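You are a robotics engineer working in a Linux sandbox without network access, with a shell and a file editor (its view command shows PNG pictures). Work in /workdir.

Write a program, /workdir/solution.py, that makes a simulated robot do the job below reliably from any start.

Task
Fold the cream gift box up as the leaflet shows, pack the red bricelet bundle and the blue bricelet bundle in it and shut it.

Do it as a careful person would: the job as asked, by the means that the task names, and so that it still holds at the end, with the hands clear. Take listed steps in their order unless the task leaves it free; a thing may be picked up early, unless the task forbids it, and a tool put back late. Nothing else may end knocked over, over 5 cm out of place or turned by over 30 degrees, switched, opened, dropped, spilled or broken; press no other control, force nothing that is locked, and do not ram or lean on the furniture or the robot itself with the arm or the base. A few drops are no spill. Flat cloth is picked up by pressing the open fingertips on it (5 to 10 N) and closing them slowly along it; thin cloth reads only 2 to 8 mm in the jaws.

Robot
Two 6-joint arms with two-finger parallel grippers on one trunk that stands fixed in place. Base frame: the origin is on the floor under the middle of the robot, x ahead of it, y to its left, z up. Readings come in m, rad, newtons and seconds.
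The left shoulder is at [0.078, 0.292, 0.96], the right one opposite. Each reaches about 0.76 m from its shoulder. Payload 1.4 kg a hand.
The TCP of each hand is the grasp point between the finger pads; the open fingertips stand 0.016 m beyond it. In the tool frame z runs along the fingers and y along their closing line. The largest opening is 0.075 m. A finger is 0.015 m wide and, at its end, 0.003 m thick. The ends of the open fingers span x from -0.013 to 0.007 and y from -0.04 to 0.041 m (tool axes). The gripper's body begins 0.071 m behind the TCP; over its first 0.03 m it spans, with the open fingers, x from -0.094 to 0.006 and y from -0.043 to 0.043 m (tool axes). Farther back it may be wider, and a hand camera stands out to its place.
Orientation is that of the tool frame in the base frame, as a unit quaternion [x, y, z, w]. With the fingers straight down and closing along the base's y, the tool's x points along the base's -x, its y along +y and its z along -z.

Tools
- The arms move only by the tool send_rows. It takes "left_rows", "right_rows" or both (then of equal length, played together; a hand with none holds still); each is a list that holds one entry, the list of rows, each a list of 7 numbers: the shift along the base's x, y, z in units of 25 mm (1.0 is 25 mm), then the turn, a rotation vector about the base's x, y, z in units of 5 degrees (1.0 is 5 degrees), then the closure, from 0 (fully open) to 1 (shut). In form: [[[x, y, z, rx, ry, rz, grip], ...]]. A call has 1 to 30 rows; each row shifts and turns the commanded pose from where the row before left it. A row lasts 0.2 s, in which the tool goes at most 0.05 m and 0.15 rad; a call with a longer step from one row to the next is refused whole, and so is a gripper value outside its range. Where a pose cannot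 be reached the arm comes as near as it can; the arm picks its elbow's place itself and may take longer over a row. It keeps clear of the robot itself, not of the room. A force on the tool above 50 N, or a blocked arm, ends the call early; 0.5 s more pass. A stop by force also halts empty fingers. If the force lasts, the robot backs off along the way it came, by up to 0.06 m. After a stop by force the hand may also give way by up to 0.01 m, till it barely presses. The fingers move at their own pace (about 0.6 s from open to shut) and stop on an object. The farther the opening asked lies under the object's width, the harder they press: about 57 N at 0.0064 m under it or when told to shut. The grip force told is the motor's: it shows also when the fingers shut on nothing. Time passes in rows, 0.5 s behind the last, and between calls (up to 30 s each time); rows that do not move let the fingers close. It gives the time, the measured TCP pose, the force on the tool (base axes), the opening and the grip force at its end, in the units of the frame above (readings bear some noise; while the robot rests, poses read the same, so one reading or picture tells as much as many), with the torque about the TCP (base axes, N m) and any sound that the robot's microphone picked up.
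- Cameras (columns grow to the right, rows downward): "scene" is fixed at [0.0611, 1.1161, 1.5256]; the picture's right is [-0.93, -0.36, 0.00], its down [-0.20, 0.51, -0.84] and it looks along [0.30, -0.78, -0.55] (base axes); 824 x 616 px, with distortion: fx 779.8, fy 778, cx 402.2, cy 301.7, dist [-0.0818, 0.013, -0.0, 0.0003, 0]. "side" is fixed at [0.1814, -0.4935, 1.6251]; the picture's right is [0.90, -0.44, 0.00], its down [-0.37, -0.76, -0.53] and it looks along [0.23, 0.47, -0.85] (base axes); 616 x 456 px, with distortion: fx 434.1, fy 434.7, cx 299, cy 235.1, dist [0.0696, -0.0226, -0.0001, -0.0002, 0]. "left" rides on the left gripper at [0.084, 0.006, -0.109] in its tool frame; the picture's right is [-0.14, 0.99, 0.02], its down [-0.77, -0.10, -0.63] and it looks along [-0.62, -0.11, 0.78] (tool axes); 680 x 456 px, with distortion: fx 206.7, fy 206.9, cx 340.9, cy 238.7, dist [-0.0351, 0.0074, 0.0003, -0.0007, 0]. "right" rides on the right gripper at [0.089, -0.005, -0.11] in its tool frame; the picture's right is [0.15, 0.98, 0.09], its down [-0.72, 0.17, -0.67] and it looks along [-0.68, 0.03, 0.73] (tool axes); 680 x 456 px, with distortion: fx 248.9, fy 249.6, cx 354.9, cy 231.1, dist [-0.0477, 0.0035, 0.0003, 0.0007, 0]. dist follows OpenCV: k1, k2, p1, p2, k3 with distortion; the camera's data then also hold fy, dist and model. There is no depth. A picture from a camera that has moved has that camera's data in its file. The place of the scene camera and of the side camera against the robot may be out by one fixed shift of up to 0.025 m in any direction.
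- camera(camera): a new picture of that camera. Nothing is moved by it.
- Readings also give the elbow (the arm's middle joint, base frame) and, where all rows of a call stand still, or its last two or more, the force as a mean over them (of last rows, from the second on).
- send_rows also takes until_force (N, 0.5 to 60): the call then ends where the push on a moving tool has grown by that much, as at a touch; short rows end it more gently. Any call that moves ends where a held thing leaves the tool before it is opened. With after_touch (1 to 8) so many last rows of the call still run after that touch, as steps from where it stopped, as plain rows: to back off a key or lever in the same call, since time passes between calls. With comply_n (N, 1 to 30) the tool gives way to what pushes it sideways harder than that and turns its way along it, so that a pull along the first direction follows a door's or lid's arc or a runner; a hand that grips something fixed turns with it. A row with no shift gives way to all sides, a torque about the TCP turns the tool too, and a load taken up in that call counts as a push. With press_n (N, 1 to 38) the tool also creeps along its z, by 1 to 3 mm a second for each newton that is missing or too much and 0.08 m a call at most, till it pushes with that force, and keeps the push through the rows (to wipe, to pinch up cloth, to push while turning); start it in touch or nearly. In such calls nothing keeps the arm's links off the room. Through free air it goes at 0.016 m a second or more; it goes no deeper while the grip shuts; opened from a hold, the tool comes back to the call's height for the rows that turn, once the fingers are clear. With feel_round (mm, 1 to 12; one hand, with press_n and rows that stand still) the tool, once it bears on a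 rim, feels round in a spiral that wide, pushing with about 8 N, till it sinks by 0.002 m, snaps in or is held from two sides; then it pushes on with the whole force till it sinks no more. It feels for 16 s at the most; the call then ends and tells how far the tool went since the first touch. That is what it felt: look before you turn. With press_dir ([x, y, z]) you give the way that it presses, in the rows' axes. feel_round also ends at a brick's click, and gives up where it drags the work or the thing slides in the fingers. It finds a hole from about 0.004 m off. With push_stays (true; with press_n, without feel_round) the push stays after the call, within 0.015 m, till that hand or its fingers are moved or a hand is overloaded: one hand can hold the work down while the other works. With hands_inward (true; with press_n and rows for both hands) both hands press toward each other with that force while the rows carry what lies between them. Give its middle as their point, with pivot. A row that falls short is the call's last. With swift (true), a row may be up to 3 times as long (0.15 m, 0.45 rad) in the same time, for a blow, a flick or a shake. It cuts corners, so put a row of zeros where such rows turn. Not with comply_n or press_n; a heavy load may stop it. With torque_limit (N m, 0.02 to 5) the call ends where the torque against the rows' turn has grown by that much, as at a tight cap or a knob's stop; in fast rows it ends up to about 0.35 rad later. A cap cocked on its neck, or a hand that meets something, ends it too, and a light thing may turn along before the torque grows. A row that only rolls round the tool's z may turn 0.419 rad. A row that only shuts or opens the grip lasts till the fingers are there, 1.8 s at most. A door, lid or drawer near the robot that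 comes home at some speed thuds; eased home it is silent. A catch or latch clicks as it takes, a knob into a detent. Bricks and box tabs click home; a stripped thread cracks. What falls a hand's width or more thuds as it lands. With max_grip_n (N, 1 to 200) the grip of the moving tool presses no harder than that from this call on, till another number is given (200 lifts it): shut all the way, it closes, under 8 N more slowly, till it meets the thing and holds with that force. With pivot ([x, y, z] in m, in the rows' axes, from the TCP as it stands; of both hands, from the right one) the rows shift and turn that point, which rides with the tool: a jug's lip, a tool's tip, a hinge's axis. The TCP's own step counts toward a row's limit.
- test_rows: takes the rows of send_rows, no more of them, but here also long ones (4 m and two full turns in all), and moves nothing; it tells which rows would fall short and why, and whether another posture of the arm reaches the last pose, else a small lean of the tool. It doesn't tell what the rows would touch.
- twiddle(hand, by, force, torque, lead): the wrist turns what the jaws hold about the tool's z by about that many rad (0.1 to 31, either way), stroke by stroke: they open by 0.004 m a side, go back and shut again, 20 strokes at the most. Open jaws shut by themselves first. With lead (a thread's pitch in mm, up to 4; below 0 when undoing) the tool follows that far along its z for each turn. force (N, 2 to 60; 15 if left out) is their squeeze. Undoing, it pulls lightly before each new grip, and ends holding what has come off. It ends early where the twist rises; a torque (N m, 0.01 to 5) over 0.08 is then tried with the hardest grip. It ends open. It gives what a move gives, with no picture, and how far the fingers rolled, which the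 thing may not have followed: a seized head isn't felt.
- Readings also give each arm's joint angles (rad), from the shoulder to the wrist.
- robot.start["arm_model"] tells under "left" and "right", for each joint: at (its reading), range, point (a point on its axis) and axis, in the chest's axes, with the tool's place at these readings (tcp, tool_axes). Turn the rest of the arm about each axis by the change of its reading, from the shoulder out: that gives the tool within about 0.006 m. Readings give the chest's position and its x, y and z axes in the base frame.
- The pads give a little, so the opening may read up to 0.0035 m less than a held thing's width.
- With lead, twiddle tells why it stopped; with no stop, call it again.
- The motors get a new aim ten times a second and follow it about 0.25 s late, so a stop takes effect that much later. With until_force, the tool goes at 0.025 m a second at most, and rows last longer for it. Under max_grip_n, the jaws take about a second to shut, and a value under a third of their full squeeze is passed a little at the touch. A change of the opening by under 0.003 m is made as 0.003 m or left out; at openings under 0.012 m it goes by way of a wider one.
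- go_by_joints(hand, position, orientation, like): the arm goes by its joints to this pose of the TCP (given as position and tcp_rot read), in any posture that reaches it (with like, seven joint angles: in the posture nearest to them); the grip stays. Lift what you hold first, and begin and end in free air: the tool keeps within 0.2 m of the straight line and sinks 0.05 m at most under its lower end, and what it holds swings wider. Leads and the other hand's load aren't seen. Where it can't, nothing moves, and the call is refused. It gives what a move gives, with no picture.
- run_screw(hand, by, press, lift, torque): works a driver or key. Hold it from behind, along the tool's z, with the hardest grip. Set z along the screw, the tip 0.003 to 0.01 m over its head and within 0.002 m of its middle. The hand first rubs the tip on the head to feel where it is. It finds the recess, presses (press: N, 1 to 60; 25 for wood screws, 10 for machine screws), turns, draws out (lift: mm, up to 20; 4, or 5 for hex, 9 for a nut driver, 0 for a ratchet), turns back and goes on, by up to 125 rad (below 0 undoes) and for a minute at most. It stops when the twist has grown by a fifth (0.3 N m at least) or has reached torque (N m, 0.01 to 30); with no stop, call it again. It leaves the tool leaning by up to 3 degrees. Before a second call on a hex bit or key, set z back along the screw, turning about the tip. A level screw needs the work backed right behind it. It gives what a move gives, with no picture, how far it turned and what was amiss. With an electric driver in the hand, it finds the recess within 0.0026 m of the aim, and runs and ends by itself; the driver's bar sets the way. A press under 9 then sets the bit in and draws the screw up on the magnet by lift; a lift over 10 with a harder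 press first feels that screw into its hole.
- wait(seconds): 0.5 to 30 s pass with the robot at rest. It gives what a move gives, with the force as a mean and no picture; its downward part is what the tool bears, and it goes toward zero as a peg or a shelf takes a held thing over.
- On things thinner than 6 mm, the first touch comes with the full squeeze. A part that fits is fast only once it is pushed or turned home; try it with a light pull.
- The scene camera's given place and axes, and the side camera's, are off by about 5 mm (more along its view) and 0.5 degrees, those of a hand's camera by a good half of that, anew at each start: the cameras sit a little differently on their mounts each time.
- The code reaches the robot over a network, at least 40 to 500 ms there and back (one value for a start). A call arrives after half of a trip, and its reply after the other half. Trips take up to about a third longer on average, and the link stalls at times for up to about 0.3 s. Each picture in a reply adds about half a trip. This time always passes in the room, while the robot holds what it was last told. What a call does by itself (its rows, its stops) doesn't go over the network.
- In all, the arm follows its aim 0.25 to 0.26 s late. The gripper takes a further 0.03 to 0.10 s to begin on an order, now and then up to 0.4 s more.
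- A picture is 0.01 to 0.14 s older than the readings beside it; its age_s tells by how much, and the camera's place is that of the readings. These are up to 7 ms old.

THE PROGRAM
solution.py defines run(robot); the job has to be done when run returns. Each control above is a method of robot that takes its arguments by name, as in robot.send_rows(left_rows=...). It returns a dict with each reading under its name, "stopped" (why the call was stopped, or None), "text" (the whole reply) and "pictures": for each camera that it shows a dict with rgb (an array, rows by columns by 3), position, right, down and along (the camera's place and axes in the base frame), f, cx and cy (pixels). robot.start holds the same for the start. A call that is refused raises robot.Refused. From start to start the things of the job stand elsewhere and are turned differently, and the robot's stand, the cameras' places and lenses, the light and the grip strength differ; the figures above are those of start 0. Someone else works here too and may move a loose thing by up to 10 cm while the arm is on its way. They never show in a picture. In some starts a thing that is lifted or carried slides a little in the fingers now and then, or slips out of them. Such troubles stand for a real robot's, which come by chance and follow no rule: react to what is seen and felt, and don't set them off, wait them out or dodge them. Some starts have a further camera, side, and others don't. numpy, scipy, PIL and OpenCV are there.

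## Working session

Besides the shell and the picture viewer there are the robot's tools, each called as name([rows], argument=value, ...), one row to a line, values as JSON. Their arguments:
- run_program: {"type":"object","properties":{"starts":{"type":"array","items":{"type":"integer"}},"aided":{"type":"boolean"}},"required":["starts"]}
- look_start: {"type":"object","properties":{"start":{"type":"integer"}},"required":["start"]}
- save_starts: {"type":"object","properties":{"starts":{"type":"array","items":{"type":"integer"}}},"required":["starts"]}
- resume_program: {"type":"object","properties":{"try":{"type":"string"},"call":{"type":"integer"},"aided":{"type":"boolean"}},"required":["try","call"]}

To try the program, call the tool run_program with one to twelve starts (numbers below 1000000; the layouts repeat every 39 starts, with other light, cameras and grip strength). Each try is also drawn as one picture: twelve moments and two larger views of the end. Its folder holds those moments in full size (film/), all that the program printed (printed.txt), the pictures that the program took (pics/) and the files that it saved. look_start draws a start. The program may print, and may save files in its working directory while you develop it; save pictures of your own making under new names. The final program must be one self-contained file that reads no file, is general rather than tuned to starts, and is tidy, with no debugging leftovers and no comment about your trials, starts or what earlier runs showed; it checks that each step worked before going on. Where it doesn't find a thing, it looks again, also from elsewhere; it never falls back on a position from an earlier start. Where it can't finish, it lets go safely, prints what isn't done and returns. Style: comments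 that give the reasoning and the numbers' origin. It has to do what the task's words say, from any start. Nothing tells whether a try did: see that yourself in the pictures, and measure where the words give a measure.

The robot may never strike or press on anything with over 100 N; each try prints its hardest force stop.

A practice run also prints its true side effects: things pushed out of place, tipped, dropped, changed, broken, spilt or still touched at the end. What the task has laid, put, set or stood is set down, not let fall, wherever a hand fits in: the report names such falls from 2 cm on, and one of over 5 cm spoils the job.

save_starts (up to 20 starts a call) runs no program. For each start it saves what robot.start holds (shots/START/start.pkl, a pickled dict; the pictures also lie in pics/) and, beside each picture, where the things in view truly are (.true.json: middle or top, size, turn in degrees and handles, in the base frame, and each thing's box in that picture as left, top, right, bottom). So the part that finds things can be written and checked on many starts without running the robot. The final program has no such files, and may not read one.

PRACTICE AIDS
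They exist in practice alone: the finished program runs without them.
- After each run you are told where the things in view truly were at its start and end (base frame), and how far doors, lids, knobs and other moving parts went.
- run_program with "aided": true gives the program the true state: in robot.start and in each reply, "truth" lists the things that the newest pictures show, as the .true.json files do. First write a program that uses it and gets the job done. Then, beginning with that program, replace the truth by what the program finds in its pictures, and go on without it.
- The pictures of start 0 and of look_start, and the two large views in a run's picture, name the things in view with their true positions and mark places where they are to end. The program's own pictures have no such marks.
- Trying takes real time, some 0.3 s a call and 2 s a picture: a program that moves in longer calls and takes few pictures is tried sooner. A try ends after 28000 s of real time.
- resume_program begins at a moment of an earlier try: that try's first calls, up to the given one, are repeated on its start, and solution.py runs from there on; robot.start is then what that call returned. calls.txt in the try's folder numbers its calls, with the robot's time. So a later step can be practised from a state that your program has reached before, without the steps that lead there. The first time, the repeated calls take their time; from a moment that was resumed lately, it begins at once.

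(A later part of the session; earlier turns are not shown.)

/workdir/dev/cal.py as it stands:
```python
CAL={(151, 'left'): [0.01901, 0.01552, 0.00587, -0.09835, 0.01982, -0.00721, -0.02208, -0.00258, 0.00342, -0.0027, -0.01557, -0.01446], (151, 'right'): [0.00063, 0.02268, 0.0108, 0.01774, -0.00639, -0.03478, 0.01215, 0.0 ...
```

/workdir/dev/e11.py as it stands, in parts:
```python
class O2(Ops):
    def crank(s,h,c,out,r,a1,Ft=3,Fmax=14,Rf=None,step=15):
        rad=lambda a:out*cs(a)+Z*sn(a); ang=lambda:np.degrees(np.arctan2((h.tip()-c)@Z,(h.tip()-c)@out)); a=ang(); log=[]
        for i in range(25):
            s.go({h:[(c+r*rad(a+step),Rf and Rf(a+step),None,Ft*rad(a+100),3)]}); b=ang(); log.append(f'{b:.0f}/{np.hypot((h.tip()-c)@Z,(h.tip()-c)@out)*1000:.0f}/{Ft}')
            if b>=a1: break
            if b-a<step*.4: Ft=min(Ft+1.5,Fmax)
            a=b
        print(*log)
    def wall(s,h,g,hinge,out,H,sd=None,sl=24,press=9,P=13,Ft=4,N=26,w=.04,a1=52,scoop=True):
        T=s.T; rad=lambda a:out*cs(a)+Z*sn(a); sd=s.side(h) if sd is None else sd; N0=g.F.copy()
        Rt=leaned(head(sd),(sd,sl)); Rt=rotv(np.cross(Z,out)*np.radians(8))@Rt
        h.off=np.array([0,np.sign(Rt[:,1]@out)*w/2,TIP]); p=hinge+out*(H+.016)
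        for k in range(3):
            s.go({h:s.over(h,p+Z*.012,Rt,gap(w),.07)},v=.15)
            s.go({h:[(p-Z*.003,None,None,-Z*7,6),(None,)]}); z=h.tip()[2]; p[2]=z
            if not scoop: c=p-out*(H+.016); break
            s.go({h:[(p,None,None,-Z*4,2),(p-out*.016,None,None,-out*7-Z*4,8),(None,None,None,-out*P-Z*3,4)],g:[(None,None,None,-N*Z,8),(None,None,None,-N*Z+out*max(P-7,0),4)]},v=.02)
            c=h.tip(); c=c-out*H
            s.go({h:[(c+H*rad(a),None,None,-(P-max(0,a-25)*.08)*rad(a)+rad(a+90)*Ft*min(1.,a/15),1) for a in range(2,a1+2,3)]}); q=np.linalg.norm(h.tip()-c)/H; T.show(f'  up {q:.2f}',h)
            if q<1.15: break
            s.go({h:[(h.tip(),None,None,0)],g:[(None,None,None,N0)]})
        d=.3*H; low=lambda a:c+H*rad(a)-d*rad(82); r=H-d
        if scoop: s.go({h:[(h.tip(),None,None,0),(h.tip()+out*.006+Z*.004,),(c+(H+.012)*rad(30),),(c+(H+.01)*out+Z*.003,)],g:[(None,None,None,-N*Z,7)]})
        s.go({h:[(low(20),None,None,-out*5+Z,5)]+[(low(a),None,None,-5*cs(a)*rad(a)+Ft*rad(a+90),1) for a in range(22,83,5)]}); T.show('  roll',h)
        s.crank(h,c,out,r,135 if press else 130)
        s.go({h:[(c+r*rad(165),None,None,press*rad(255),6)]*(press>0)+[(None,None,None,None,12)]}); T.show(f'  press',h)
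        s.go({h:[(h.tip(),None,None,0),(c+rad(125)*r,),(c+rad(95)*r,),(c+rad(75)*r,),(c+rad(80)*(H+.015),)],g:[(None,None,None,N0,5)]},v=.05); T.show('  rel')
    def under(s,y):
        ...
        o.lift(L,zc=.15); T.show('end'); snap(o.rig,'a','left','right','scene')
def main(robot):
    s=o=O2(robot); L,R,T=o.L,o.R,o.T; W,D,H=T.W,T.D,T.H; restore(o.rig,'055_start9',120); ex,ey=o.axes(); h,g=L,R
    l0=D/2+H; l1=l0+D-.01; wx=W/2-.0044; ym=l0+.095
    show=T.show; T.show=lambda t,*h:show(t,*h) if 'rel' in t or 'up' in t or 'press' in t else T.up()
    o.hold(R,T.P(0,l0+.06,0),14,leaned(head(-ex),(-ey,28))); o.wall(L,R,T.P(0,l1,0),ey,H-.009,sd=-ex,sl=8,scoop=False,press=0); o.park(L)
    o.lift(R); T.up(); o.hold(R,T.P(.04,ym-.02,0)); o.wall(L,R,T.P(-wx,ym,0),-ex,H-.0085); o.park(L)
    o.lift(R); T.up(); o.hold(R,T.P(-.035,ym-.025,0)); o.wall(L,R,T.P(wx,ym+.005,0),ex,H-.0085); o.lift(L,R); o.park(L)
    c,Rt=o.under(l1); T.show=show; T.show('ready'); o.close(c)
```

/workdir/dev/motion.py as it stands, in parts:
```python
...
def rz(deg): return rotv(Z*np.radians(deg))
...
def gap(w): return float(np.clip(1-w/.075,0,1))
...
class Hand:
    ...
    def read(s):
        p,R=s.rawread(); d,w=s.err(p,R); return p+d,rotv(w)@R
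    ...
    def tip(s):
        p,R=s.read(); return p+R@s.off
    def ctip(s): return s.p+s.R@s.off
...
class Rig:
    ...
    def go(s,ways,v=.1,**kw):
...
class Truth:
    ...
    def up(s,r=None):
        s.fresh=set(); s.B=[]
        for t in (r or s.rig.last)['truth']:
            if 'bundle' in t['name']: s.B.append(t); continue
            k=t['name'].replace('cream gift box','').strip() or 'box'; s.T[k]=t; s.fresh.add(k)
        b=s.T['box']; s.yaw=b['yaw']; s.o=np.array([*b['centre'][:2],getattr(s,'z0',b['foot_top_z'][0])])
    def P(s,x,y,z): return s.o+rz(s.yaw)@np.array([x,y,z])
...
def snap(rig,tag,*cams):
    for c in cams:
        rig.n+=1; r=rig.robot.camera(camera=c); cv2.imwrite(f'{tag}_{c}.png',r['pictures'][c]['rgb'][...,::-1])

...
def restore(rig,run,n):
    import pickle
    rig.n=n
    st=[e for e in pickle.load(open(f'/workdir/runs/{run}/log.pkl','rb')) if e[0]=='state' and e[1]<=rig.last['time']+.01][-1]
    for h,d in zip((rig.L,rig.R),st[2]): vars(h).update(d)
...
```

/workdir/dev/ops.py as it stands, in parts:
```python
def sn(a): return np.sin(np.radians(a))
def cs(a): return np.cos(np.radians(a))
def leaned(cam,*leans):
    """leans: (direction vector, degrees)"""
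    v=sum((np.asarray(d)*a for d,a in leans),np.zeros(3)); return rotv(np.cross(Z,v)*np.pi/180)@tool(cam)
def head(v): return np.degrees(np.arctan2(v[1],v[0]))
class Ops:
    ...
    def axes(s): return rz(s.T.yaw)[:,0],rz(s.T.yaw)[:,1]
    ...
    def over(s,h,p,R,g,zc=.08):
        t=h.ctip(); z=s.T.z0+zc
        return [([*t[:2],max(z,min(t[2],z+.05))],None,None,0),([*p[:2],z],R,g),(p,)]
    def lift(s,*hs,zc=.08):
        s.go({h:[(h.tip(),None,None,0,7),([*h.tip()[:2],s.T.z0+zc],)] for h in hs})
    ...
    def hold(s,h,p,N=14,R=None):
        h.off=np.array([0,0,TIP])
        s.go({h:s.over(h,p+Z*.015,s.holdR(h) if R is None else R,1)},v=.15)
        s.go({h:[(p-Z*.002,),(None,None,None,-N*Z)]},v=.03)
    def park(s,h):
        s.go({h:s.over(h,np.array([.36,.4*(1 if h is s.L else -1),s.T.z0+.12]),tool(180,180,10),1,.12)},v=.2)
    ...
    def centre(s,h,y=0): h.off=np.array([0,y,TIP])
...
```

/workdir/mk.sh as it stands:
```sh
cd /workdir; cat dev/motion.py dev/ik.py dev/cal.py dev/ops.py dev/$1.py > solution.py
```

View /workdir/tmp/m.png

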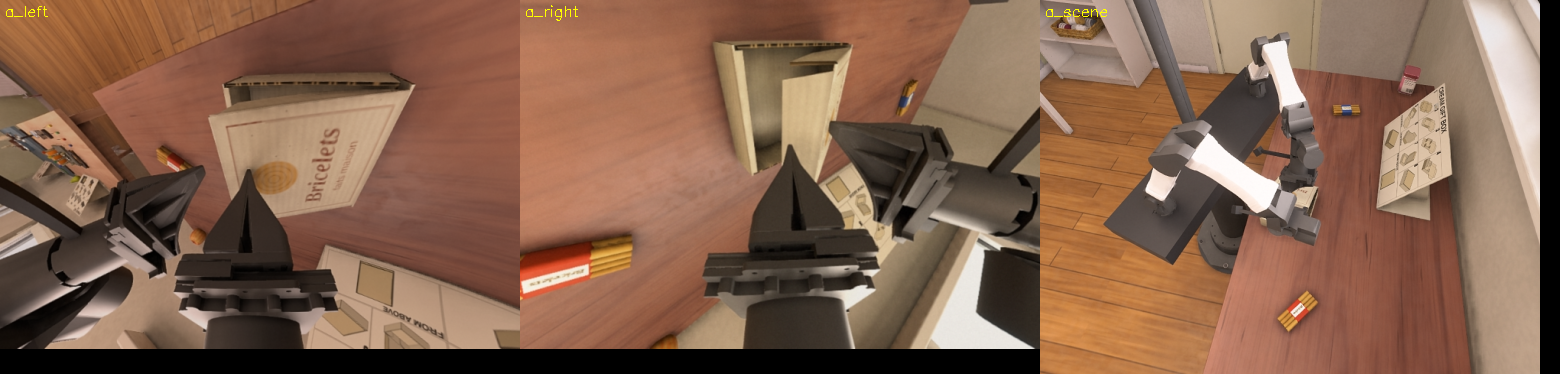

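resume_program(try="055_start9", call=120, aided=true)

```text
start 9: the program ran to its end; ended at 555 s after 79 calls; force stops 0; side effects: gift box lid is still touched; picture: runs/057_start9/film.png
truly, at the start (base frame, m): cream gift box middle [0.405, -0.016, 0.738], turned 6.0 degrees; bricelet bundle middle [0.553, -0.382, 0.749], turned -113.0 degrees; cream gift box inside top [0.405, -0.015, 0.739], turned 6.0 degrees; bricelet bundle middle [0.401, 0.48, 0.749], turned -152.0 degrees; cream gift box lid middle [0.384, 0.196, 0.738], turned to 0.0 degrees (shut 90.0, open 0.0); cream gift box left lid wing middle [0.293, 0.191, 0.738], turned to 0.0 degrees (shut 90.0, open 0.0); cream gift box back wall middle [0.394, 0.093, 0.738], turned to -0.0 degrees (shut 90.0, open 0.0); cream gift box left back ear middle [0.294, 0.082, 0.738], turned to 0.0 degrees (shut 90.0, open 0.0); cream gift box lid flap middle [0.375, 0.296, 0.738], turned to 0.0 degrees (shut 90.0, open 0.0); cream gift box right lid wing middle [0.475, 0.209, 0.738], turned to 0.0 degrees (shut 90.0, open 0.0); cream gift box right back ear middle [0.495, 0.102, 0.738], turned to 0.0 degrees (shut 90.0, open 0.0); cream gift box left side middle [0.304, -0.026, 0.738], turned to -0.0 degrees (shut 90.0, open 0.0); cream gift box right side middle [0.506, -0.007, 0.738], turned to -0.0 degrees (shut 90.0, open 0.0); cream gift box front wall middle [0.416, -0.125, 0.738], turned to -0.0 degrees (shut 90.0, open 0.0); cream gift box left front ear middle [0.315, -0.134, 0.738], turned to -0.0 degrees (shut 90.0, open 0.0); cream gift box inner wall middle [0.421, -0.182, 0.738], turned to -0.0 degrees (shut 90.0, open 0.0)
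truly, at the end (base frame, m): cream gift box middle [0.392, -0.092, 0.738], turned 8.0 degrees; bricelet bundle middle [0.553, -0.382, 0.749], turned -113.0 degrees; cream gift box inside top [0.392, -0.09, 0.739], turned 8.0 degrees; bricelet bundle middle [0.401, 0.48, 0.749], turned -152.0 degrees; cream gift box wall top middle [0.403, -0.172, 0.789], turned to 80.6 degrees (shut 90.0, open 0.0); cream gift box lid flap middle [0.398, -0.131, 0.878], turned to 85.4 degrees (shut 90.0, open 0.0); cream gift box front wall middle [0.404, -0.175, 0.763], turned to 89.5 degrees (shut 90.0, open 0.0); cream gift box inner wall middle [0.403, -0.168, 0.765], turned to 98.4 degrees (shut 90.0, open 0.0); cream gift box lid middle [0.388, -0.058, 0.84], turned to 58.7 degrees (shut 90.0, open 0.0); cream gift box left lid wing middle [0.322, -0.082, 0.828], turned to 98.5 degrees (shut 90.0, open 0.0); cream gift box right lid wing middle [0.457, -0.064, 0.828], turned to 99.1 degrees (shut 90.0, open 0.0); cream gift box left side middle [0.317, -0.102, 0.763], turned to 89.7 degrees (shut 90.0, open 0.0); cream gift box right side middle [0.468, -0.081, 0.763], turned to 89.5 degrees (shut 90.0, open 0.0); cream gift box left back ear middle [0.334, -0.018, 0.763], turned to 89.3 degrees (shut 90.0, open 0.0); cream gift box back wall middle [0.38, -0.004, 0.763], turned to 79.6 degrees (shut 90.0, open 0.0); cream gift box right back ear middle [0.429, -0.005, 0.763], turned to 88.9 degrees (shut 90.0, open 0.0)
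truly, parts that move: cream gift box lid turns from 90 (shut) to 0 (open) degrees: 0 at the start, -2.4 to 92.9 on the way, 58.7 at the end; cream gift box left lid wing turns from 90 (shut) to 0 (open) degrees: 0 at the start, 0 to 172 on the way, 98.5 at the end; cream gift box back wall turns from 90 (shut) to 0 (open) degrees: -0 at the start, -0.6 to 90.5 on the way, 79.6 at the end; cream gift box left back ear turns from 90 (shut) to 0 (open) degrees: 0 at the start, 0 to 164.5 on the way, 89.3 at the end; cream gift box lid flap turns from 90 (shut) to 0 (open) degrees: 0 at the start, -47.6 to 149.6 on the way, 85.4 at the end; cream gift box right lid wing turns from 90 (shut) to 0 (open) degrees: 0 at the start, 0 to 172 on the way, 99.1 at the end; cream gift box right back ear turns from 90 (shut) to 0 (open) degrees: 0 at the start, 0 to 156.5 on the way, 88.9 at the end; cream gift box left side turns from 90 (shut) to 0 (open) degrees: -0 at the start, -0 to 90 on the way, 89.7 at the end
97/33/3 113/32/3 129/32/3 146/32/3
#130   press | 387 -72 7 9 | BW=9 FW=90 IW=99 LBE=94 LS=90 LF=150 RBE=88 RS=89 WT=80 | l 4,264,13 F-2,3,4 w40/1
#131   rel | 387 -72 7 9 | LF=85 |
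#139   up 1.82 | 388 -73 7 9 | LLW=4 | l -22,220,57 F-3,1,-1 w40/0
#144   up 0.98 | 390 -74 6 8 | LLW=59 | l -95,231,33 F-11,0,2 w40/3
84/29/3 94/29/4.5 104/29/4.5 118/29/4.5 131/29/4.5 144/29/4.5
#153   press | 390 -74 6 8 | LLW=172 | l -45,231,4 F-4,0,6 w40/1
#154   rel | 390 -74 6 8 | LLW=99 |
#162   up 1.04 | 391 -74 7 8 | RLW=40 | l 95,240,22 F16,0,1 w41/5
76/34/3 79/34/4.5 99/33/6.0 127/31/6.0 146/30/6.0
#170   press | 391 -74 7 8 | RLW=172 | l 35,241,3 F-1,2,13 w40/0
#171   rel | 391 -74 7 8 | RLW=99 |
#178 ready | 392 -82 7 0 | L=-2 LF=83 |
#181 hold | 392 -83 7 0 |  | r -11,-78,48 F0,0,12 w0/45
#182 up | 392 -83 7 0 | BW=84 L=8 | l -7,84,168 F-5,4,-1 w75/0
#183 lid | 392 -83 7 0 | BW=90 L=45 | l -7,-1,133 F0,1,3 w75/0
#184 shut | 392 -83 7 0 |  | l -8,-2,134 F0,-2,3 w0/42
#185 horn | 392 -86 7 0 |  | r -13,-89,29 F-3,2,2 w40/0
#186 lid | 393 -87 7 0 | L=59 | l -9,-16,106 F-3,4,2 w0/42 r -14,-88,29 F-3,2,2 w40/0
#187 lid | 393 -88 7 0 | L=68 LF=95 | l -9,-22,91 F-6,6,2 w0/42 r -13,-88,29 F-3,1,2 w40/0
#188 lid | 394 -90 7 0 | L=73 LF=103 | l -8,-25,82 F-3,4,2 w0/42 r -15,-88,28 F-3,1,1 w40/0
#189 lid | 394 -90 7 0 | L=82 LF=108 | l -8,-27,64 F-4,4,2 w0/42 r -15,-88,28 F-3,1,2 w40/0
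#192 out | 394 -91 7 0 | LF=95 | l -8,-25,64 F-3,5,2 w0/42
#193 lid | 393 -89 7 0 | L=93 LF=87 RBE=90 | l -9,-25,45 F-2,2,3 w0/42
#194 press | 393 -89 7 0 |  | l -9,-25,44 F0,1,8 w0/42
#195 press | 393 -89 7 0 |  | l -8,-24,43 F-1,1,17 w0/42
#196 end | 392 -92 8 0 | BW=80 LBE=89 L=59 LF=85 |
```

```bash
cd /workdir
python3 - <<'EOF'
s=open('/workdir/dev/e11.py').read()
s=s.replace("s.crank(h,c,out,r,135 if press else 130)","s.crank(h,c,out,r,135 if press else 95,step=15 if press else 8)")
s=s[:s.index('def main')]+'''    def prebend(s,c):
        o=s; L,R,T=o.L,o.R,o.T; W,D,H=T.W,T.D,T.H; ex,ey=o.axes(); h,g=L,R
        out=ey; rad=lambda a:out*cs(a)+Z*sn(a)
        p=g.tip(); p[2]=T.z0+H; s.go({g:[(None,None,gap(.03),0,7)]}); o.hold(g,p,10,leaned(head(-ex),(-ey,35)))
        r=H+D-.01-.022
        s.go({h:[(c+(r-.02*min(1,a/50))*rad(a),None,None,rad(a+90),1) for a in range(2,92,3)]})
        c2=c+Z*H; r2=r-.02-H
        s.go({h:[(c2+r2*rad(a),None,None,1.5*rad(a+90),1) for a in range(93,139,3)]+[(None,None,None,None,10)]}); T.show('lid',h)
        s.go({h:[(c2+(r2+.01)*rad(a),None,None,0,1) for a in range(130,45,-6)]}); o.lift(R); o.park(L); T.show('free',h); T.up()
        s.centre(g); q=np.array([-W/2,-.025,H-.022]); p=T.P(*q); Rg=leaned(head(ey))
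        s.go({g:s.over(g,p+Z*.04,Rg,gap(.04),.1)}); s.go({g:[(p,),(None,None,1,None,4)]},v=.06)
        o1=np.array([.41,0,T.z0])
        s.go({g:[(T.o+(o1-T.o)*k+rz(T.yaw+(90-T.yaw)*k)@q,rz((90-T.yaw)*k)@Rg,None,None,1) for k in np.linspace(0,1,22)]+[(None,None,gap(.03),None,4)]}); o.lift(R); T.show('turned'); T.up()
    def tuck(s):
        o=s; L,R,T=o.L,o.R,o.T; W,D,H=T.W,T.D,T.H; T.up(); ex,ey=o.axes(); rad=lambda a:ey*cs(a)+Z*sn(a); wx=W/2-.0044; w=.06; dep=.03; S=.112
        side={L:1,R:-1}
        def pose(h,bw,a,lat,lean,back=0):
            out=side[h]*ex; n=rad(a+90); y=out*np.sqrt(1-(dep/w)**2)+n*dep/w; z=-rad(90-lean); z=z-out*(z@y)/(out@y); z/=np.linalg.norm(z); x=np.cross(y,z); k=np.sign(x@rad(-lean))
            return T.P(0,D/2,0)+H*rad(bw)+S*rad(a)+n*(dep-.002-back)+out*(wx+lat),np.column_stack([k*x,k*y,z]),k
        bw,l=T.T['back wall']['now'],T.T['lid']['now']; a0=bw+l
        for h in side: s.centre(h,pose(h,bw,a0,0,45)[2]*w/2)
        s.go({h:[([*h.ctip()[:2],T.z0+.17],),(pose(h,bw,a0,.10,45,.04)[0],pose(h,bw,a0,.1,45)[1],gap(w)),(pose(h,bw,a0,.032,45,.04)[0],)] for h in side})
        s.go({h:[pose(h,bw+2,a0+4,.032,45)[:2]] for h in side},v=.05); T.show('at',L,R); snap(o.rig,'a','scene')
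        for F in(2,3.5,5,6.5,8):
            s.go({h:[(pose(h,bw+2,a0+4,-.002,45)[0],None,None,-side[h]*ex*F,4)] for h in side},v=.03); e=(L.tip()-R.tip())@ex/2-wx; T.show(f'squeeze {e*1000:.0f}',L,R)
            if e<0: break
        for A in(np.arange(a0+5,130,2),range(130,141,2),range(142,151,2),range(152,158,2)):
            s.go({h:[pose(h,np.interp(a,[a0+4,130],[bw+2,90]),a,-.002,np.interp(a,[a0,150],[45,25]))[:2]+(None,None,1) for a in A] for h in side}); T.show('sweep',L,R)
        snap(o.rig,'b','scene')
        s.go({h:[(pose(h,90,156,.022,25)[0],None,None,0,6)] for h in side}); T.show('open',L,R)
        s.go({h:[pose(h,90,a,.022,25)[:2]+(None,rad(a+90),1) for a in range(158,183,2)]+[(None,None,None,None,10)] for h in side}); T.show('down',L,R)
        s.go({h:[(h.ctip()+Z*.06,None,None,0),(h.ctip()+Z*.1+side[h]*ex*.1,)] for h in side}); T.show('end'); o.rig.last=o.rig.robot.wait(seconds=20); T.show('wait'); snap(o.rig,'c','scene')
def main(robot):
    s=o=O2(robot); L,R,T=o.L,o.R,o.T; W,D,H=T.W,T.D,T.H; restore(o.rig,'055_start9',131); ex,ey=o.axes(); h,g=L,R
    l0=D/2+H; l1=l0+D-.01; wx=W/2-.0044; ym=l0+.095
    show=T.show; T.show=lambda t,*h:show(t,*h) if 'rel' in t or 'up' in t or 'press' in t else T.up()
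    o.park(L)
    o.lift(R); T.up(); o.hold(R,T.P(.04,ym-.02,0)); o.wall(L,R,T.P(-wx,ym,0),-ex,H-.0085,press=0); o.park(L)
    o.lift(R); T.up(); o.hold(R,T.P(-.035,ym-.025,0)); o.wall(L,R,T.P(wx,ym+.005,0),ex,H-.0085,press=0); o.lift(L,R); o.park(L)
    c,Rt=o.under(l1); T.show=show; T.show('ready'); o.prebend(c); o.tuck()
'''
open('/workdir/dev/e11.py','w').write(s)
EOF
sh mk.sh e11
```

```text
(no output)
```

resume_program(try="055_start9", call=131, aided=true)

```text
start 9: the program ran to its end; ended at 556 s after 57 calls; force stops 0; side effects: none; picture: runs/058_start9/film.png
truly, at the start (base frame, m): cream gift box middle [0.405, -0.016, 0.738], turned 6.0 degrees; bricelet bundle middle [0.553, -0.382, 0.749], turned -113.0 degrees; cream gift box inside top [0.405, -0.015, 0.739], turned 6.0 degrees; bricelet bundle middle [0.401, 0.48, 0.749], turned -152.0 degrees; cream gift box lid middle [0.384, 0.196, 0.738], turned to 0.0 degrees (shut 90.0, open 0.0); cream gift box left lid wing middle [0.293, 0.191, 0.738], turned to 0.0 degrees (shut 90.0, open 0.0); cream gift box back wall middle [0.394, 0.093, 0.738], turned to -0.0 degrees (shut 90.0, open 0.0); cream gift box left back ear middle [0.294, 0.082, 0.738], turned to 0.0 degrees (shut 90.0, open 0.0); cream gift box lid flap middle [0.375, 0.296, 0.738], turned to 0.0 degrees (shut 90.0, open 0.0); cream gift box right lid wing middle [0.475, 0.209, 0.738], turned to 0.0 degrees (shut 90.0, open 0.0); cream gift box right back ear middle [0.495, 0.102, 0.738], turned to 0.0 degrees (shut 90.0, open 0.0); cream gift box left side middle [0.304, -0.026, 0.738], turned to -0.0 degrees (shut 90.0, open 0.0); cream gift box right side middle [0.506, -0.007, 0.738],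 turned to -0.0 degrees (shut 90.0, open 0.0); cream gift box front wall middle [0.416, -0.125, 0.738], turned to -0.0 degrees (shut 90.0, open 0.0); cream gift box left front ear middle [0.315, -0.134, 0.738], turned to -0.0 degrees (shut 90.0, open 0.0); cream gift box inner wall middle [0.421, -0.182, 0.738], turned to -0.0 degrees (shut 90.0, open 0.0)
truly, at the end (base frame, m): cream gift box middle [0.411, -0.005, 0.738], turned 89.0 degrees; bricelet bundle middle [0.553, -0.382, 0.749], turned -113.0 degrees; cream gift box inside top [0.409, -0.004, 0.739], turned 89.0 degrees; bricelet bundle middle [0.401, 0.48, 0.749], turned -152.0 degrees; cream gift box left lid wing middle [0.244, -0.082, 0.842], turned to 59.0 degrees (shut 90.0, open 0.0); cream gift box left back ear middle [0.331, -0.05, 0.763], turned to 93.9 degrees (shut 90.0, open 0.0); cream gift box lid middle [0.235, 0.0, 0.828], turned to 15.2 degrees (shut 90.0, open 0.0); cream gift box lid flap middle [0.203, 0.001, 0.9], turned to 97.5 degrees (shut 90.0, open 0.0); cream gift box left side middle [0.409, -0.08, 0.763], turned to 90.1 degrees (shut 90.0, open 0.0); cream gift box right lid wing middle [0.249, 0.079, 0.842], turned to 65.5 degrees (shut 90.0, open 0.0); cream gift box back wall middle [0.306, -0.002, 0.753], turned to 35.3 degrees (shut 90.0, open 0.0); cream gift box right back ear middle [0.331, 0.045, 0.764], turned to 88.3 degrees (shut 90.0, open 0.0); cream gift box wall top middle [0.492, -0.007, 0.789], turned to 80.6 degrees (shut 90.0, open 0.0); cream gift box inner wall middle [0.488, -0.006, 0.765], turned to 98.5 degrees (shut 90.0, open 0.0); cream gift box right side middle [0.413, 0.072, 0.763], turned to 88.8 degrees (shut 90.0, open 0.0); cream gift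 box front wall middle [0.495, -0.007, 0.763], turned to 89.5 degrees (shut 90.0, open 0.0)
truly, parts that move: cream gift box lid turns from 90 (shut) to 0 (open) degrees: 0 at the start, -2.6 to 41.5 on the way, 15.2 at the end; cream gift box left lid wing turns from 90 (shut) to 0 (open) degrees: 0 at the start, 0 to 104 on the way, 59 at the end; cream gift box back wall turns from 90 (shut) to 0 (open) degrees: -0 at the start, -0 to 90.6 on the way, 35.3 at the end; cream gift box left back ear turns from 90 (shut) to 0 (open) degrees: 0 at the start, 0 to 94.1 on the way, 93.9 at the end; cream gift box lid flap turns from 90 (shut) to 0 (open) degrees: 0 at the start, 0 to 172 on the way, 97.5 at the end; cream gift box right lid wing turns from 90 (shut) to 0 (open) degrees: 0 at the start, 0 to 125.5 on the way, 65.5 at the end; cream gift box right back ear turns from 90 (shut) to 0 (open) degrees: 0 at the start, 0 to 88.4 on the way, 88.3 at the end; cream gift box left side turns from 90 (shut) to 0 (open) degrees: -0 at the start, -0 to 90.1 on the way, 90.1 at the end
#139   up 1.77 | 388 -73 6 9 | BW=8 FW=90 IW=99 LBE=94 LS=90 LF=99 RBE=88 RS=89 WT=80 | l 68,200,93 F-5,0,0 w40/0
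#144   up 1.01 | 388 -73 6 8 | LLW=52 | l -97,230,33 F-12,-1,1 w41/5
81/30/3 88/30/4.5 94/30/4.5 100/30/4.5
#151   press | 388 -73 6 8 | LLW=104 | l -66,228,29 F-8,1,2 w40/2
#152   rel | 388 -73 6 8 | LLW=59 |
#160   up 1.04 | 389 -73 7 8 | LFE=90 RLW=40 | l 97,239,22 F14,-2,0 w41/5
72/34/3 74/34/4.5 86/33/6.0 114/31/6.0
#167   press | 389 -73 7 8 | RLW=126 | l 50,240,23 F8,1,-1 w40/3
#168   rel | 389 -73 7 8 | RLW=70 |
#175 ready | 388 -82 7 0 | L=-3 |
#180 lid | 389 -83 7 3 | BW=91 L=42 RLW=66 | l -7,-6,142 F-4,7,5 w75/0
#183 free | 389 -82 7 0 | BW=35 L=16 | l 34,484,122 F0,-2,2 w0/45
#187 turned | 411 -5 89 0 |  |
   !! ["left hw 11 (row 11: the arm would meet the robot's body; short by 0.005 m and 0.017 rad)"]
```

```bash
cd /workdir
python3 - <<'EOF'
s=open('/workdir/dev/e11.py').read()
s=s.replace("        s.centre(g); q=np.array([-W/2,-.025,H-.022])","    def turn(s):\n        o=s; L,R,T=o.L,o.R,o.T; W,D,H=T.W,T.D,T.H; ex,ey=o.axes(); h,g=L,R\n        s.centre(g); q=np.array([-W/2,-.025,H-.022])")
s=s.replace("o1=np.array([.41,0,T.z0])","o1=np.array([.42,-.03,T.z0])").replace("(90-T.yaw)","(40-T.yaw)")
a=s.index("        s.go({h:[([*h.ctip()[:2],T.z0+.17],)"); b=s.index("        for F in(2,3.5")
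s=s[:a]+'''        o.hold(R,T.P(-.02,-D/2+.003,H),8,leaned(head(-ex),(-ey,25),(-ex,10))); h=L
        s.go({h:[(pose(h,bw,a0,.06,55,.04)[0],pose(h,90,120,.1,55)[1],gap(w)),(pose(h,bw,a0,.032,55,.04)[0],)]}); T.show('behind',L)
        s.go({h:[(pose(h,np.interp(a,[a0,115],[bw,90]),a,.032,45)[0],pose(h,90,120,.1,np.interp(a,[a0,122],[55,35]))[1],None,None,1) for a in np.arange(a0,123,3)]}); T.show('raised',L)
        o.lift(R); T.show('let go'); T.up(); h=R; bw,a0=88,118; s.centre(h,pose(h,bw,a0,0,45)[2]*w/2)
        s.go({h:[(T.P(-.14,-.05,.14),),(pose(h,bw,a0,.10,35,.03)[0],pose(h,bw,a0,.1,35)[1],gap(w)),(pose(h,bw,a0,.032,35,.03)[0],)]})
        s.go({h:[pose(h,bw+2,a0+4,.032,35)[:2]] for h in side},v=.05); T.show('at',L,R); snap(o.rig,'a','scene')
'''+s[b:]
s=s.replace("np.interp(a,[a0,150],[45,25])","np.interp(a,[a0,150],[35,20])")
s=s[:s.index('def main')]+'''def main(robot):
    s=o=O2(robot); restore(o.rig,'058_start9',183); o.turn(); o.tuck()
'''
open('/workdir/dev/e11.py','w').write(s)
EOF
sh mk.sh e11
```

```text
(no output)
```

resume_program(try="058_start9", call=183, aided=true)

```text
start 9: the program ran to its end; ended at 618 s after 24 calls; force stops 0; side effects: gift box lid is still touched; picture: runs/059_start9/film.png
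truly, at the start (base frame, m): cream gift box middle [0.405, -0.016, 0.738], turned 6.0 degrees; bricelet bundle middle [0.553, -0.382, 0.749], turned -113.0 degrees; cream gift box inside top [0.405, -0.015, 0.739], turned 6.0 degrees; bricelet bundle middle [0.401, 0.48, 0.749], turned -152.0 degrees; cream gift box lid middle [0.384, 0.196, 0.738], turned to 0.0 degrees (shut 90.0, open 0.0); cream gift box left lid wing middle [0.293, 0.191, 0.738], turned to 0.0 degrees (shut 90.0, open 0.0); cream gift box back wall middle [0.394, 0.093, 0.738], turned to -0.0 degrees (shut 90.0, open 0.0); cream gift box left back ear middle [0.294, 0.082, 0.738], turned to 0.0 degrees (shut 90.0, open 0.0); cream gift box lid flap middle [0.375, 0.296, 0.738], turned to 0.0 degrees (shut 90.0, open 0.0); cream gift box right lid wing middle [0.475, 0.209, 0.738], turned to 0.0 degrees (shut 90.0, open 0.0); cream gift box right back ear middle [0.495, 0.102, 0.738], turned to 0.0 degrees (shut 90.0, open 0.0); cream gift box left side middle [0.304, -0.026, 0.738], turned to -0.0 degrees (shut 90.0, open 0.0); cream gift box right side middle [0.506, -0.007, 0.738], turned to -0.0 degrees (shut 90.0, open 0.0); cream gift box front wall middle [0.416, -0.125, 0.738], turned to -0.0 degrees (shut 90.0, open 0.0); cream gift box left front ear middle [0.315, -0.134, 0.738], turned to -0.0 degrees (shut 90.0, open 0.0); cream gift box inner wall middle [0.421, -0.182, 0.738], turned to -0.0 degrees (shut 90.0, open 0.0)
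truly, at the end (base frame, m): cream gift box middle [0.549, -0.116, 0.738], turned 24.0 degrees; bricelet bundle middle [0.553, -0.382, 0.749], turned -113.0 degrees; cream gift box inside top [0.549, -0.115, 0.739], turned 24.0 degrees; bricelet bundle middle [0.401, 0.48, 0.749], turned -152.0 degrees; cream gift box right lid wing middle [0.578, 0.009, 0.865], turned to 70.5 degrees (shut 90.0, open 0.0); cream gift box lid middle [0.5, -0.007, 0.86], turned to 24.2 degrees (shut 90.0, open 0.0); cream gift box lid flap middle [0.504, -0.017, 0.937], turned to 97.5 degrees (shut 90.0, open 0.0); cream gift box right back ear middle [0.559, -0.022, 0.764], turned to 88.4 degrees (shut 90.0, open 0.0); cream gift box back wall middle [0.509, -0.028, 0.76], turned to 58.7 degrees (shut 90.0, open 0.0); cream gift box left lid wing middle [0.432, -0.056, 0.865], turned to 59.2 degrees (shut 90.0, open 0.0); cream gift box right side middle [0.619, -0.085, 0.763], turned to 88.8 degrees (shut 90.0, open 0.0); cream gift box left back ear middle [0.473, -0.065, 0.764], turned to 94.3 degrees (shut 90.0, open 0.0); cream gift box left side middle [0.48, -0.148, 0.763], turned to 88.5 degrees (shut 90.0, open 0.0); cream gift box right front ear middle [0.627, -0.169, 0.764], turned to 89.6 degrees (shut 90.0, open 0.0); leaflet middle [0.719, 0.275, 0.869], turned -79.0 degrees; cream gift box wall top middle [0.583, -0.19, 0.789], turned to 80.6 degrees (shut 90.0, open 0.0)
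truly, parts that move: cream gift box lid turns from 90 (shut) to 0 (open) degrees: 0 at the start, -2.6 to 41.5 on the way, 24.2 at the end; cream gift box left lid wing turns from 90 (shut) to 0 (open) degrees: 0 at the start, 0 to 104 on the way, 59.2 at the end; cream gift box back wall turns from 90 (shut) to 0 (open) degrees: -0 at the start, -0 to 90.8 on the way, 58.7 at the end; cream gift box left back ear turns from 90 (shut) to 0 (open) degrees: 0 at the start, 0 to 97.9 on the way, 94.3 at the end; cream gift box lid flap turns from 90 (shut) to 0 (open) degrees: 0 at the start, 0 to 99.1 on the way, 97.5 at the end; cream gift box right lid wing turns from 90 (shut) to 0 (open) degrees: 0 at the start, 0 to 125.5 on the way, 70.5 at the end; cream gift box right back ear turns from 90 (shut) to 0 (open) degrees: 0 at the start, 0 to 96.8 on the way, 88.4 at the end; cream gift box left side turns from 90 (shut) to 0 (open) degrees: -0 at the start, -0 to 91.5 on the way, 88.5 at the end
#187 turned | 421 -30 39 0 | BW=35 FW=90 IW=98 LBE=94 LLW=59 LS=90 L=16 RBE=88 RFE=90 RLW=66 RS=89 WT=81 |
#190 behind | 421 -30 39 0 |  | l 106,205,107 F5,-1,0 w60/0
#191 raised | 421 -30 39 0 | BW=90 L=33 | l 104,-1,133 F-3,5,0 w60/1
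#192 let go | 421 -30 39 0 |  |
#194 at | 423 -33 39 0 |  | l 105,4,133 F-4,8,-1 w60/0 r -102,4,133 F5,4,0 w60/0
#196 squeeze 0 | 441 -42 44 0 | BW=86 LLW=75 L=31 RLW=100 | l 69,19,129 F7,-6,1 w60/2 r -74,29,132 F-11,-1,-1 w60/1
#197 squeeze -2 | 441 -42 44 0 | LLW=78 RLW=107 | l 66,19,129 F7,-5,0 w60/2 r -72,28,132 F-6,1,1 w60/2
#198 sweep | 442 -43 42 0 | BW=88 LLW=82 L=35 RLW=109 | l 62,13,123 F-1,10,-1 w60/2 r -71,16,125 F1,2,3 w60/1
#199 sweep | 446 -43 42 0 | BW=90 L=40 RBE=90 | l 56,4,110 F-2,11,1 w60/1 r -71,7,112 F-4,1,5 w60/1
#200 sweep | 453 -46 42 0 |  | l 54,7,108 F0,14,6 w60/2 r -72,9,99 F-6,2,10 w60/2
#201 sweep | 461 -49 40 0 | LLW=86 | l 56,9,107 F0,15,9 w60/2 r -70,10,96 F-9,2,15 w60/2
#203 open | 463 -52 41 0 | LLW=82 RBE=92 RLW=106 | l 63,10,105 F-5,8,6 w60/4 r -88,19,87 F5,2,0 w60/1
#204 down | 492 -69 45 0 | LBE=98 LLW=74 LS=88 RBE=97 | l 60,21,90 F-1,10,15 w61/5 r -80,62,48 F-7,2,14 w61/4
#205 end | 549 -116 24 0 | BW=59 LBE=94 LLW=59 L=24 RBE=88 RLW=70 |
#205 wait | 549 -116 24 0 |  |
```

```bash
cd /workdir
python3 - <<'EOF'
s=open('/workdir/dev/e11.py').read()
s=s.replace("w=.06; dep=.03;","w=.075; dep=.037;").replace("n*(dep-.002-back)","n*(dep-back)")
a=s.index("        for F in(2,3.5"); b=s.index("        s.go({h:[pose(h,90,a,.022,25)")
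s=s[:a]+'''        for lat,F in((.015,0),(.005,1),(-.005,2),(-.012,3),(-.012,4.5)):
            s.go({h:[(pose(h,bw+2,a0+4,lat,45)[0],None,None,-side[h]*ex*F,4)] for h in side},v=.03); e=(L.tip()-R.tip())@ex/2-wx; T.show(f'squeeze {e*1000:.0f}',L,R)
            if e<-.008: break
        for A in(range(124,135,2),range(136,145,2),range(146,155,2)):
            s.go({h:[pose(h,90,a,lat,np.interp(a,[a0,150],[35,20]))[:2]+(None,None,1) for a in A] for h in side}); T.show('sweep',L,R)
        if T.T['lid']['now']<50: return
        s.go({h:[(pose(h,90,156,.012,25)[0],None,None,0,6)] for h in side}); T.show('open',L,R)
'''+s[b:].replace('.022,25','.012,25')
open('/workdir/dev/e11.py','w').write(s)
EOF
sh mk.sh e11
```

```text
(no output)
```

resume_program(try="058_start9", call=183, aided=true)

```text
start 9: the program ran to its end; ended at 590 s after 20 calls; force stops 0; side effects: gift box lid is still touched; gift box right dust is still touched; gift box left dust is still touched; picture: runs/060_start9/film.png
truly, at the start (base frame, m): cream gift box middle [0.405, -0.016, 0.738], turned 6.0 degrees; bricelet bundle middle [0.553, -0.382, 0.749], turned -113.0 degrees; cream gift box inside top [0.405, -0.015, 0.739], turned 6.0 degrees; bricelet bundle middle [0.401, 0.48, 0.749], turned -152.0 degrees; cream gift box lid middle [0.384, 0.196, 0.738], turned to 0.0 degrees (shut 90.0, open 0.0); cream gift box left lid wing middle [0.293, 0.191, 0.738], turned to 0.0 degrees (shut 90.0, open 0.0); cream gift box back wall middle [0.394, 0.093, 0.738], turned to -0.0 degrees (shut 90.0, open 0.0); cream gift box left back ear middle [0.294, 0.082, 0.738], turned to 0.0 degrees (shut 90.0, open 0.0); cream gift box lid flap middle [0.375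, 0.296, 0.738], turned to 0.0 degrees (shut 90.0, open 0.0); cream gift box right lid wing middle [0.475, 0.209, 0.738], turned to 0.0 degrees (shut 90.0, open 0.0); cream gift box right back ear middle [0.495, 0.102, 0.738], turned to 0.0 degrees (shut 90.0, open 0.0); cream gift box left side middle [0.304, -0.026, 0.738], turned to -0.0 degrees (shut 90.0, open 0.0); cream gift box right side middle [0.506, -0.007, 0.738], turned to -0.0 degrees (shut 90.0, open 0.0); cream gift box front wall middle [0.416, -0.125, 0.738], turned to -0.0 degrees (shut 90.0, open 0.0); cream gift box left front ear middle [0.315, -0.134, 0.738], turned to -0.0 degrees (shut 90.0, open 0.0); cream gift box inner wall middle [0.421, -0.182, 0.738], turned to -0.0 degrees (shut 90.0, open 0.0)
truly, at the end (base frame, m): cream gift box middle [0.469, -0.044, 0.738], turned 31.0 degrees; bricelet bundle middle [0.553, -0.382, 0.749], turned -113.0 degrees; cream gift box inside top [0.468, -0.042, 0.739], turned 31.0 degrees; bricelet bundle middle [0.401, 0.48, 0.749], turned -152.0 degrees; cream gift box left lid wing middle [0.398, -0.07, 0.838], turned to 82.1 degrees (shut 90.0, open 0.0); cream gift box lid middle [0.452, -0.017, 0.848], turned to 40.6 degrees (shut 90.0, open 0.0); cream gift box lid flap middle [0.487, -0.073, 0.892], turned to 97.5 degrees (shut 90.0, open 0.0); cream gift box left side middle [0.405, -0.083, 0.763], turned to 91.6 degrees (shut 90.0, open 0.0); cream gift box right side middle [0.534, -0.004, 0.763], turned to 88.8 degrees (shut 90.0, open 0.0); cream gift box left back ear middle [0.388, -0.001, 0.762], turned to 93.8 degrees (shut 90.0, open 0.0); cream gift box wall top middle [0.511, -0.112, 0.789], turned to 80.6 degrees (shut 90.0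, open 0.0); cream gift box back wall middle [0.425, 0.028, 0.763], turned to 90.5 degrees (shut 90.0, open 0.0); cream gift box inner wall middle [0.509, -0.109, 0.765], turned to 98.5 degrees (shut 90.0, open 0.0); cream gift box front wall middle [0.513, -0.115, 0.763], turned to 89.5 degrees (shut 90.0, open 0.0); leaflet middle [0.719, 0.275, 0.869], turned -79.0 degrees
truly, parts that move: cream gift box lid turns from 90 (shut) to 0 (open) degrees: 0 at the start, 0 to 40.6 on the way, 40.6 at the end; cream gift box left lid wing turns from 90 (shut) to 0 (open) degrees: 0 at the start, 0 to 82.1 on the way, 82.1 at the end; cream gift box back wall turns from 90 (shut) to 0 (open) degrees: -0 at the start, -0 to 90.5 on the way, 90.5 at the end; cream gift box left back ear turns from 90 (shut) to 0 (open) degrees: 0 at the start, 0 to 93.9 on the way, 93.8 at the end; cream gift box lid flap turns from 90 (shut) to 0 (open) degrees: 0 at the start, 0 to 97.5 on the way, 97.5 at the end; cream gift box right lid wing turns from 90 (shut) to 0 (open) degrees: 0 at the start, 0 to 114.8 on the way, 114.8 at the end; cream gift box right back ear turns from 90 (shut) to 0 (open) degrees: 0 at the start, 0 to 90.1 on the way, 90.1 at the end; cream gift box left side turns from 90 (shut) to 0 (open) degrees: -0 at the start, -0 to 91.6 on the way, 91.6 at the end
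#187 turned | 422 -31 40 0 | BW=35 FW=90 IW=98 LBE=94 LLW=59 LS=90 L=16 LF=98 RBE=88 RLW=66 RS=89 WT=81 |
#190 behind | 422 -31 40 0 |  | l 106,199,114 F6,-1,-1 w75/0
#191 raised | 422 -31 40 0 | BW=90 L=33 | l 104,-8,128 F-6,9,-1 w75/0
#192 let go | 422 -31 39 0 |  |
#194 at | 425 -34 39 0 |  | l 105,-1,128 F-4,7,-1 w75/0 r -100,-5,127 F4,3,0 w75/0
#196 squeeze 17 | 437 -35 37 0 | BW=88 L=31 RLW=70 | l 84,10,125 F7,-7,1 w75/0 r -91,1,126 F-7,-1,-1 w75/0
#197 squeeze 11 | 442 -34 36 0 | LLW=62 RLW=86 | l 75,12,126 F7,-4,0 w75/0 r -89,2,126 F-8,0,0 w75/0
#198 squeeze 5 | 445 -33 34 0 | LLW=67 RLW=104 | l 66,14,127 F12,-7,0 w75/0 r -86,1,126 F-6,-1,1 w75/0
#199 squeeze 3 | 445 -34 34 0 | LLW=69 RLW=110 | l 64,14,126 F12,-5,1 w75/0 r -83,1,125 F-13,-2,2 w75/0
#200 squeeze 3 | 445 -34 34 0 |  | l 64,14,126 F7,4,-1 w75/0 r -83,1,125 F-16,-4,0 w75/0
#201 sweep | 446 -32 31 1 | BW=90 LLW=75 L=40 RBE=90 | l 59,1,114 F0,11,0 w75/0 r -78,-17,106 F-7,0,4 w75/0
#202 sweep | 457 -38 31 0 | LLW=78 RLW=114 | l 52,4,113 F2,13,6 w75/0 r -77,-13,98 F-7,0,8 w75/0
#203 sweep | 469 -44 31 0 | LLW=82 | l 52,6,112 F13,0,12 w75/0 r -74,-8,91 F-12,0,16 w75/0
```

```bash
cd /workdir && python3 - <<'EOF'
s=open('/workdir/dev/e11.py').read()
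open('/workdir/dev/e13.py','w').write(s)
a=s.index("        bw,l=T.T['back wall']"); b=s.index("        for lat,F in")
s=s[:a]+"        bw,a0=88,118; T.o=np.array([.422,-.031,T.z0])\n"+s[b:]
s=s.replace("((.015,0),(.005,1),(-.005,2),(-.012,3),(-.012,4.5))","((.005,1),(-.012,4),(-.012,6),(-.012,8),(-.012,10),(-.012,12))").replace("if e<-.008","if e<-.007")
s=s[:s.index('def main')]+'''def main(robot):
    s=o=O2(robot); restore(o.rig,'060_start9',194); o.tuck()
'''
open('/workdir/dev/e11.py','w').write(s)
EOF
sh mk.sh e11
```

```text
(no output)
```

resume_program(try="060_start9", call=194, aided=true)

```text
start 9: the program ran to its end; ended at 591 s after 9 calls; force stops 0; side effects: gift box lid is still touched; gift box right dust is still touched; gift box left dust is still touched; picture: runs/061_start9/film.png
truly, at the start (base frame, m): cream gift box middle [0.405, -0.016, 0.738], turned 6.0 degrees; bricelet bundle middle [0.553, -0.382, 0.749], turned -113.0 degrees; cream gift box inside top [0.405, -0.015, 0.739], turned 6.0 degrees; bricelet bundle middle [0.401, 0.48, 0.749], turned -152.0 degrees; cream gift box lid middle [0.384, 0.196, 0.738], turned to 0.0 degrees (shut 90.0, open 0.0); cream gift box left lid wing middle [0.293, 0.191, 0.738], turned to 0.0 degrees (shut 90.0, open 0.0); cream gift box back wall middle [0.394, 0.093, 0.738], turned to -0.0 degrees (shut 90.0, open 0.0); cream gift box left back ear middle [0.294, 0.082, 0.738], turned to 0.0 degrees (shut 90.0, open 0.0); cream gift box lid flap middle [0.375, 0.296, 0.738], turned to 0.0 degrees (shut 90.0, open 0.0); cream gift box right lid wing middle [0.475, 0.209, 0.738], turned to 0.0 degrees (shut 90.0, open 0.0); cream gift box right back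 ear middle [0.495, 0.102, 0.738], turned to 0.0 degrees (shut 90.0, open 0.0); cream gift box left side middle [0.304, -0.026, 0.738], turned to -0.0 degrees (shut 90.0, open 0.0); cream gift box right side middle [0.506, -0.007, 0.738], turned to -0.0 degrees (shut 90.0, open 0.0); cream gift box front wall middle [0.416, -0.125, 0.738], turned to -0.0 degrees (shut 90.0, open 0.0); cream gift box left front ear middle [0.315, -0.134, 0.738], turned to -0.0 degrees (shut 90.0, open 0.0); cream gift box inner wall middle [0.421, -0.182, 0.738], turned to -0.0 degrees (shut 90.0, open 0.0)
truly, at the end (base frame, m): cream gift box middle [0.464, -0.039, 0.738], turned 28.0 degrees; bricelet bundle middle [0.553, -0.382, 0.749], turned -113.0 degrees; cream gift box inside top [0.463, -0.038, 0.739], turned 28.0 degrees; bricelet bundle middle [0.401, 0.48, 0.749], turned -152.0 degrees; cream gift box left lid wing middle [0.391, -0.062, 0.838], turned to 80.9 degrees (shut 90.0, open 0.0); cream gift box lid middle [0.449, -0.012, 0.848], turned to 40.7 degrees (shut 90.0, open 0.0); cream gift box lid flap middle [0.48, -0.07, 0.891], turned to 97.5 degrees (shut 90.0, open 0.0); cream gift box left side middle [0.397, -0.075, 0.763], turned to 90.3 degrees (shut 90.0, open 0.0); cream gift box right side middle [0.531, -0.003, 0.763], turned to 88.8 degrees (shut 90.0, open 0.0); cream gift box left back ear middle [0.385, 0.007, 0.763], turned to 93.8 degrees (shut 90.0, open 0.0); cream gift box wall top middle [0.502, -0.11, 0.789], turned to 80.6 degrees (shut 90.0, open 0.0); cream gift box back wall middle [0.424, 0.034, 0.763], turned to 90.6 degrees (shut 90.0, open 0.0); cream gift box inner wall middle [0.5, -0.107, 0.765], turned to 98.5 degrees (shut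 90.0, open 0.0); cream gift box front wall middle [0.504, -0.113, 0.763], turned to 89.5 degrees (shut 90.0, open 0.0); leaflet middle [0.719, 0.275, 0.869], turned -79.0 degrees
truly, parts that move: cream gift box lid turns from 90 (shut) to 0 (open) degrees: 0 at the start, 0 to 40.7 on the way, 40.7 at the end; cream gift box left lid wing turns from 90 (shut) to 0 (open) degrees: 0 at the start, 0 to 80.9 on the way, 80.9 at the end; cream gift box back wall turns from 90 (shut) to 0 (open) degrees: -0 at the start, -0 to 90.6 on the way, 90.6 at the end; cream gift box left back ear turns from 90 (shut) to 0 (open) degrees: 0 at the start, 0 to 93.9 on the way, 93.8 at the end; cream gift box lid flap turns from 90 (shut) to 0 (open) degrees: 0 at the start, 0 to 97.5 on the way, 97.5 at the end; cream gift box right lid wing turns from 90 (shut) to 0 (open) degrees: 0 at the start, 0 to 110.1 on the way, 110.1 at the end; cream gift box right back ear turns from 90 (shut) to 0 (open) degrees: 0 at the start, 0 to 90.5 on the way, 90.5 at the end; cream gift box left side turns from 90 (shut) to 0 (open) degrees: -0 at the start, -0 to 90.3 on the way, 90.3 at the end
#195 squeeze 11 | 438 -32 36 0 | BW=88 FW=90 IW=98 LBE=94 LLW=65 LS=90 L=32 LF=98 RBE=90 RLW=86 RS=89 WT=81 | l 75,8,126 F10,-9,0 w75/0 r -88,-1,126 F-6,-1,0 w75/0
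#196 squeeze 1 | 440 -33 33 0 | LLW=77 RLW=109 | l 65,11,127 F9,0,0 w75/0 r -78,-3,125 F-13,-3,0 w75/0
#197 squeeze 0 | 439 -33 33 0 |  | l 65,11,126 F13,-1,1 w75/0 r -77,-3,125 F-14,-3,0 w75/0
#198 squeeze -0 | 439 -33 32 0 |  | l 64,13,125 F15,1,0 w75/0 r -76,-5,126 F-15,-3,1 w75/0
#199 squeeze -1 | 439 -33 32 0 |  | l 63,14,125 F18,0,-1 w75/0 r -76,-5,126 F-18,-3,1 w75/0
   STOP stopped in row 3 (left hand): the arm was blocked (hand on the other arm); the commanded pose is now the measured one
#200 squeeze 4 | 439 -33 32 0 | RLW=104 | l 69,10,126 F1,-1,0 w75/0 r -80,-4,125 F-2,0,0 w75/0
#201 sweep | 443 -31 30 0 | BW=90 L=40 | l 63,1,114 F-3,9,1 w75/0 r -79,-19,105 F0,3,6 w75/0
#202 sweep | 456 -37 30 0 | LLW=79 | l 58,5,114 F11,-6,7 w75/0 r -78,-14,96 F-9,1,9 w75/0
#203 sweep | 464 -39 28 0 | RLW=110 | l 57,9,111 F7,6,9 w75/0 r -76,-11,90 F-10,-1,15 w75/0
```

```bash
cd /workdir && ls runs/061_start9/film; python3 - <<'EOF'
import cv2,glob
f=sorted(glob.glob('/workdir/runs/061_start9/film/*'))[-3]
im=cv2.imread(f); print(im.shape)
cv2.imwrite('/workdir/tmp/m.png',cv2.resize(im,None,fx=.8,fy=.8))
EOF
```

```text
00_534s.png
01_534s.png
02_534s.png
03_562s.png
04_562s.png
05_562s.png
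06_562s.png
07_562s.png
08_562s.png
09_591s.png
10_591s.png
11_591s.png
(400, 640, 3)
```

View /workdir/tmp/m.png

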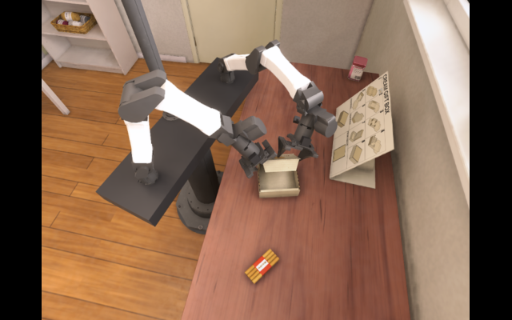

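```bash
cd /workdir && python3 - <<'EOF'
s=open('/workdir/dev/e11.py').read()
s=s.replace("w=.075; dep=.037;","w=.062; dep=.035;")
s=s.replace("T.o=np.array([.422,-.031,T.z0])\n","""T.o=np.array([.422,-.031,T.z0])
        for h in side: s.centre(h,pose(h,bw,a0,0,45)[2]*w/2)
        s.go({h:[pose(h,bw+2,a0+4,.032,35)[:2]+(gap(w),None,4)] for h in side},v=.05); T.show('at',L,R)
""").replace("if e<-.007","if e<-.005")
open('/workdir/dev/e11.py','w').write(s)
EOF
sh mk.sh e11
```

```text
(no output)
```

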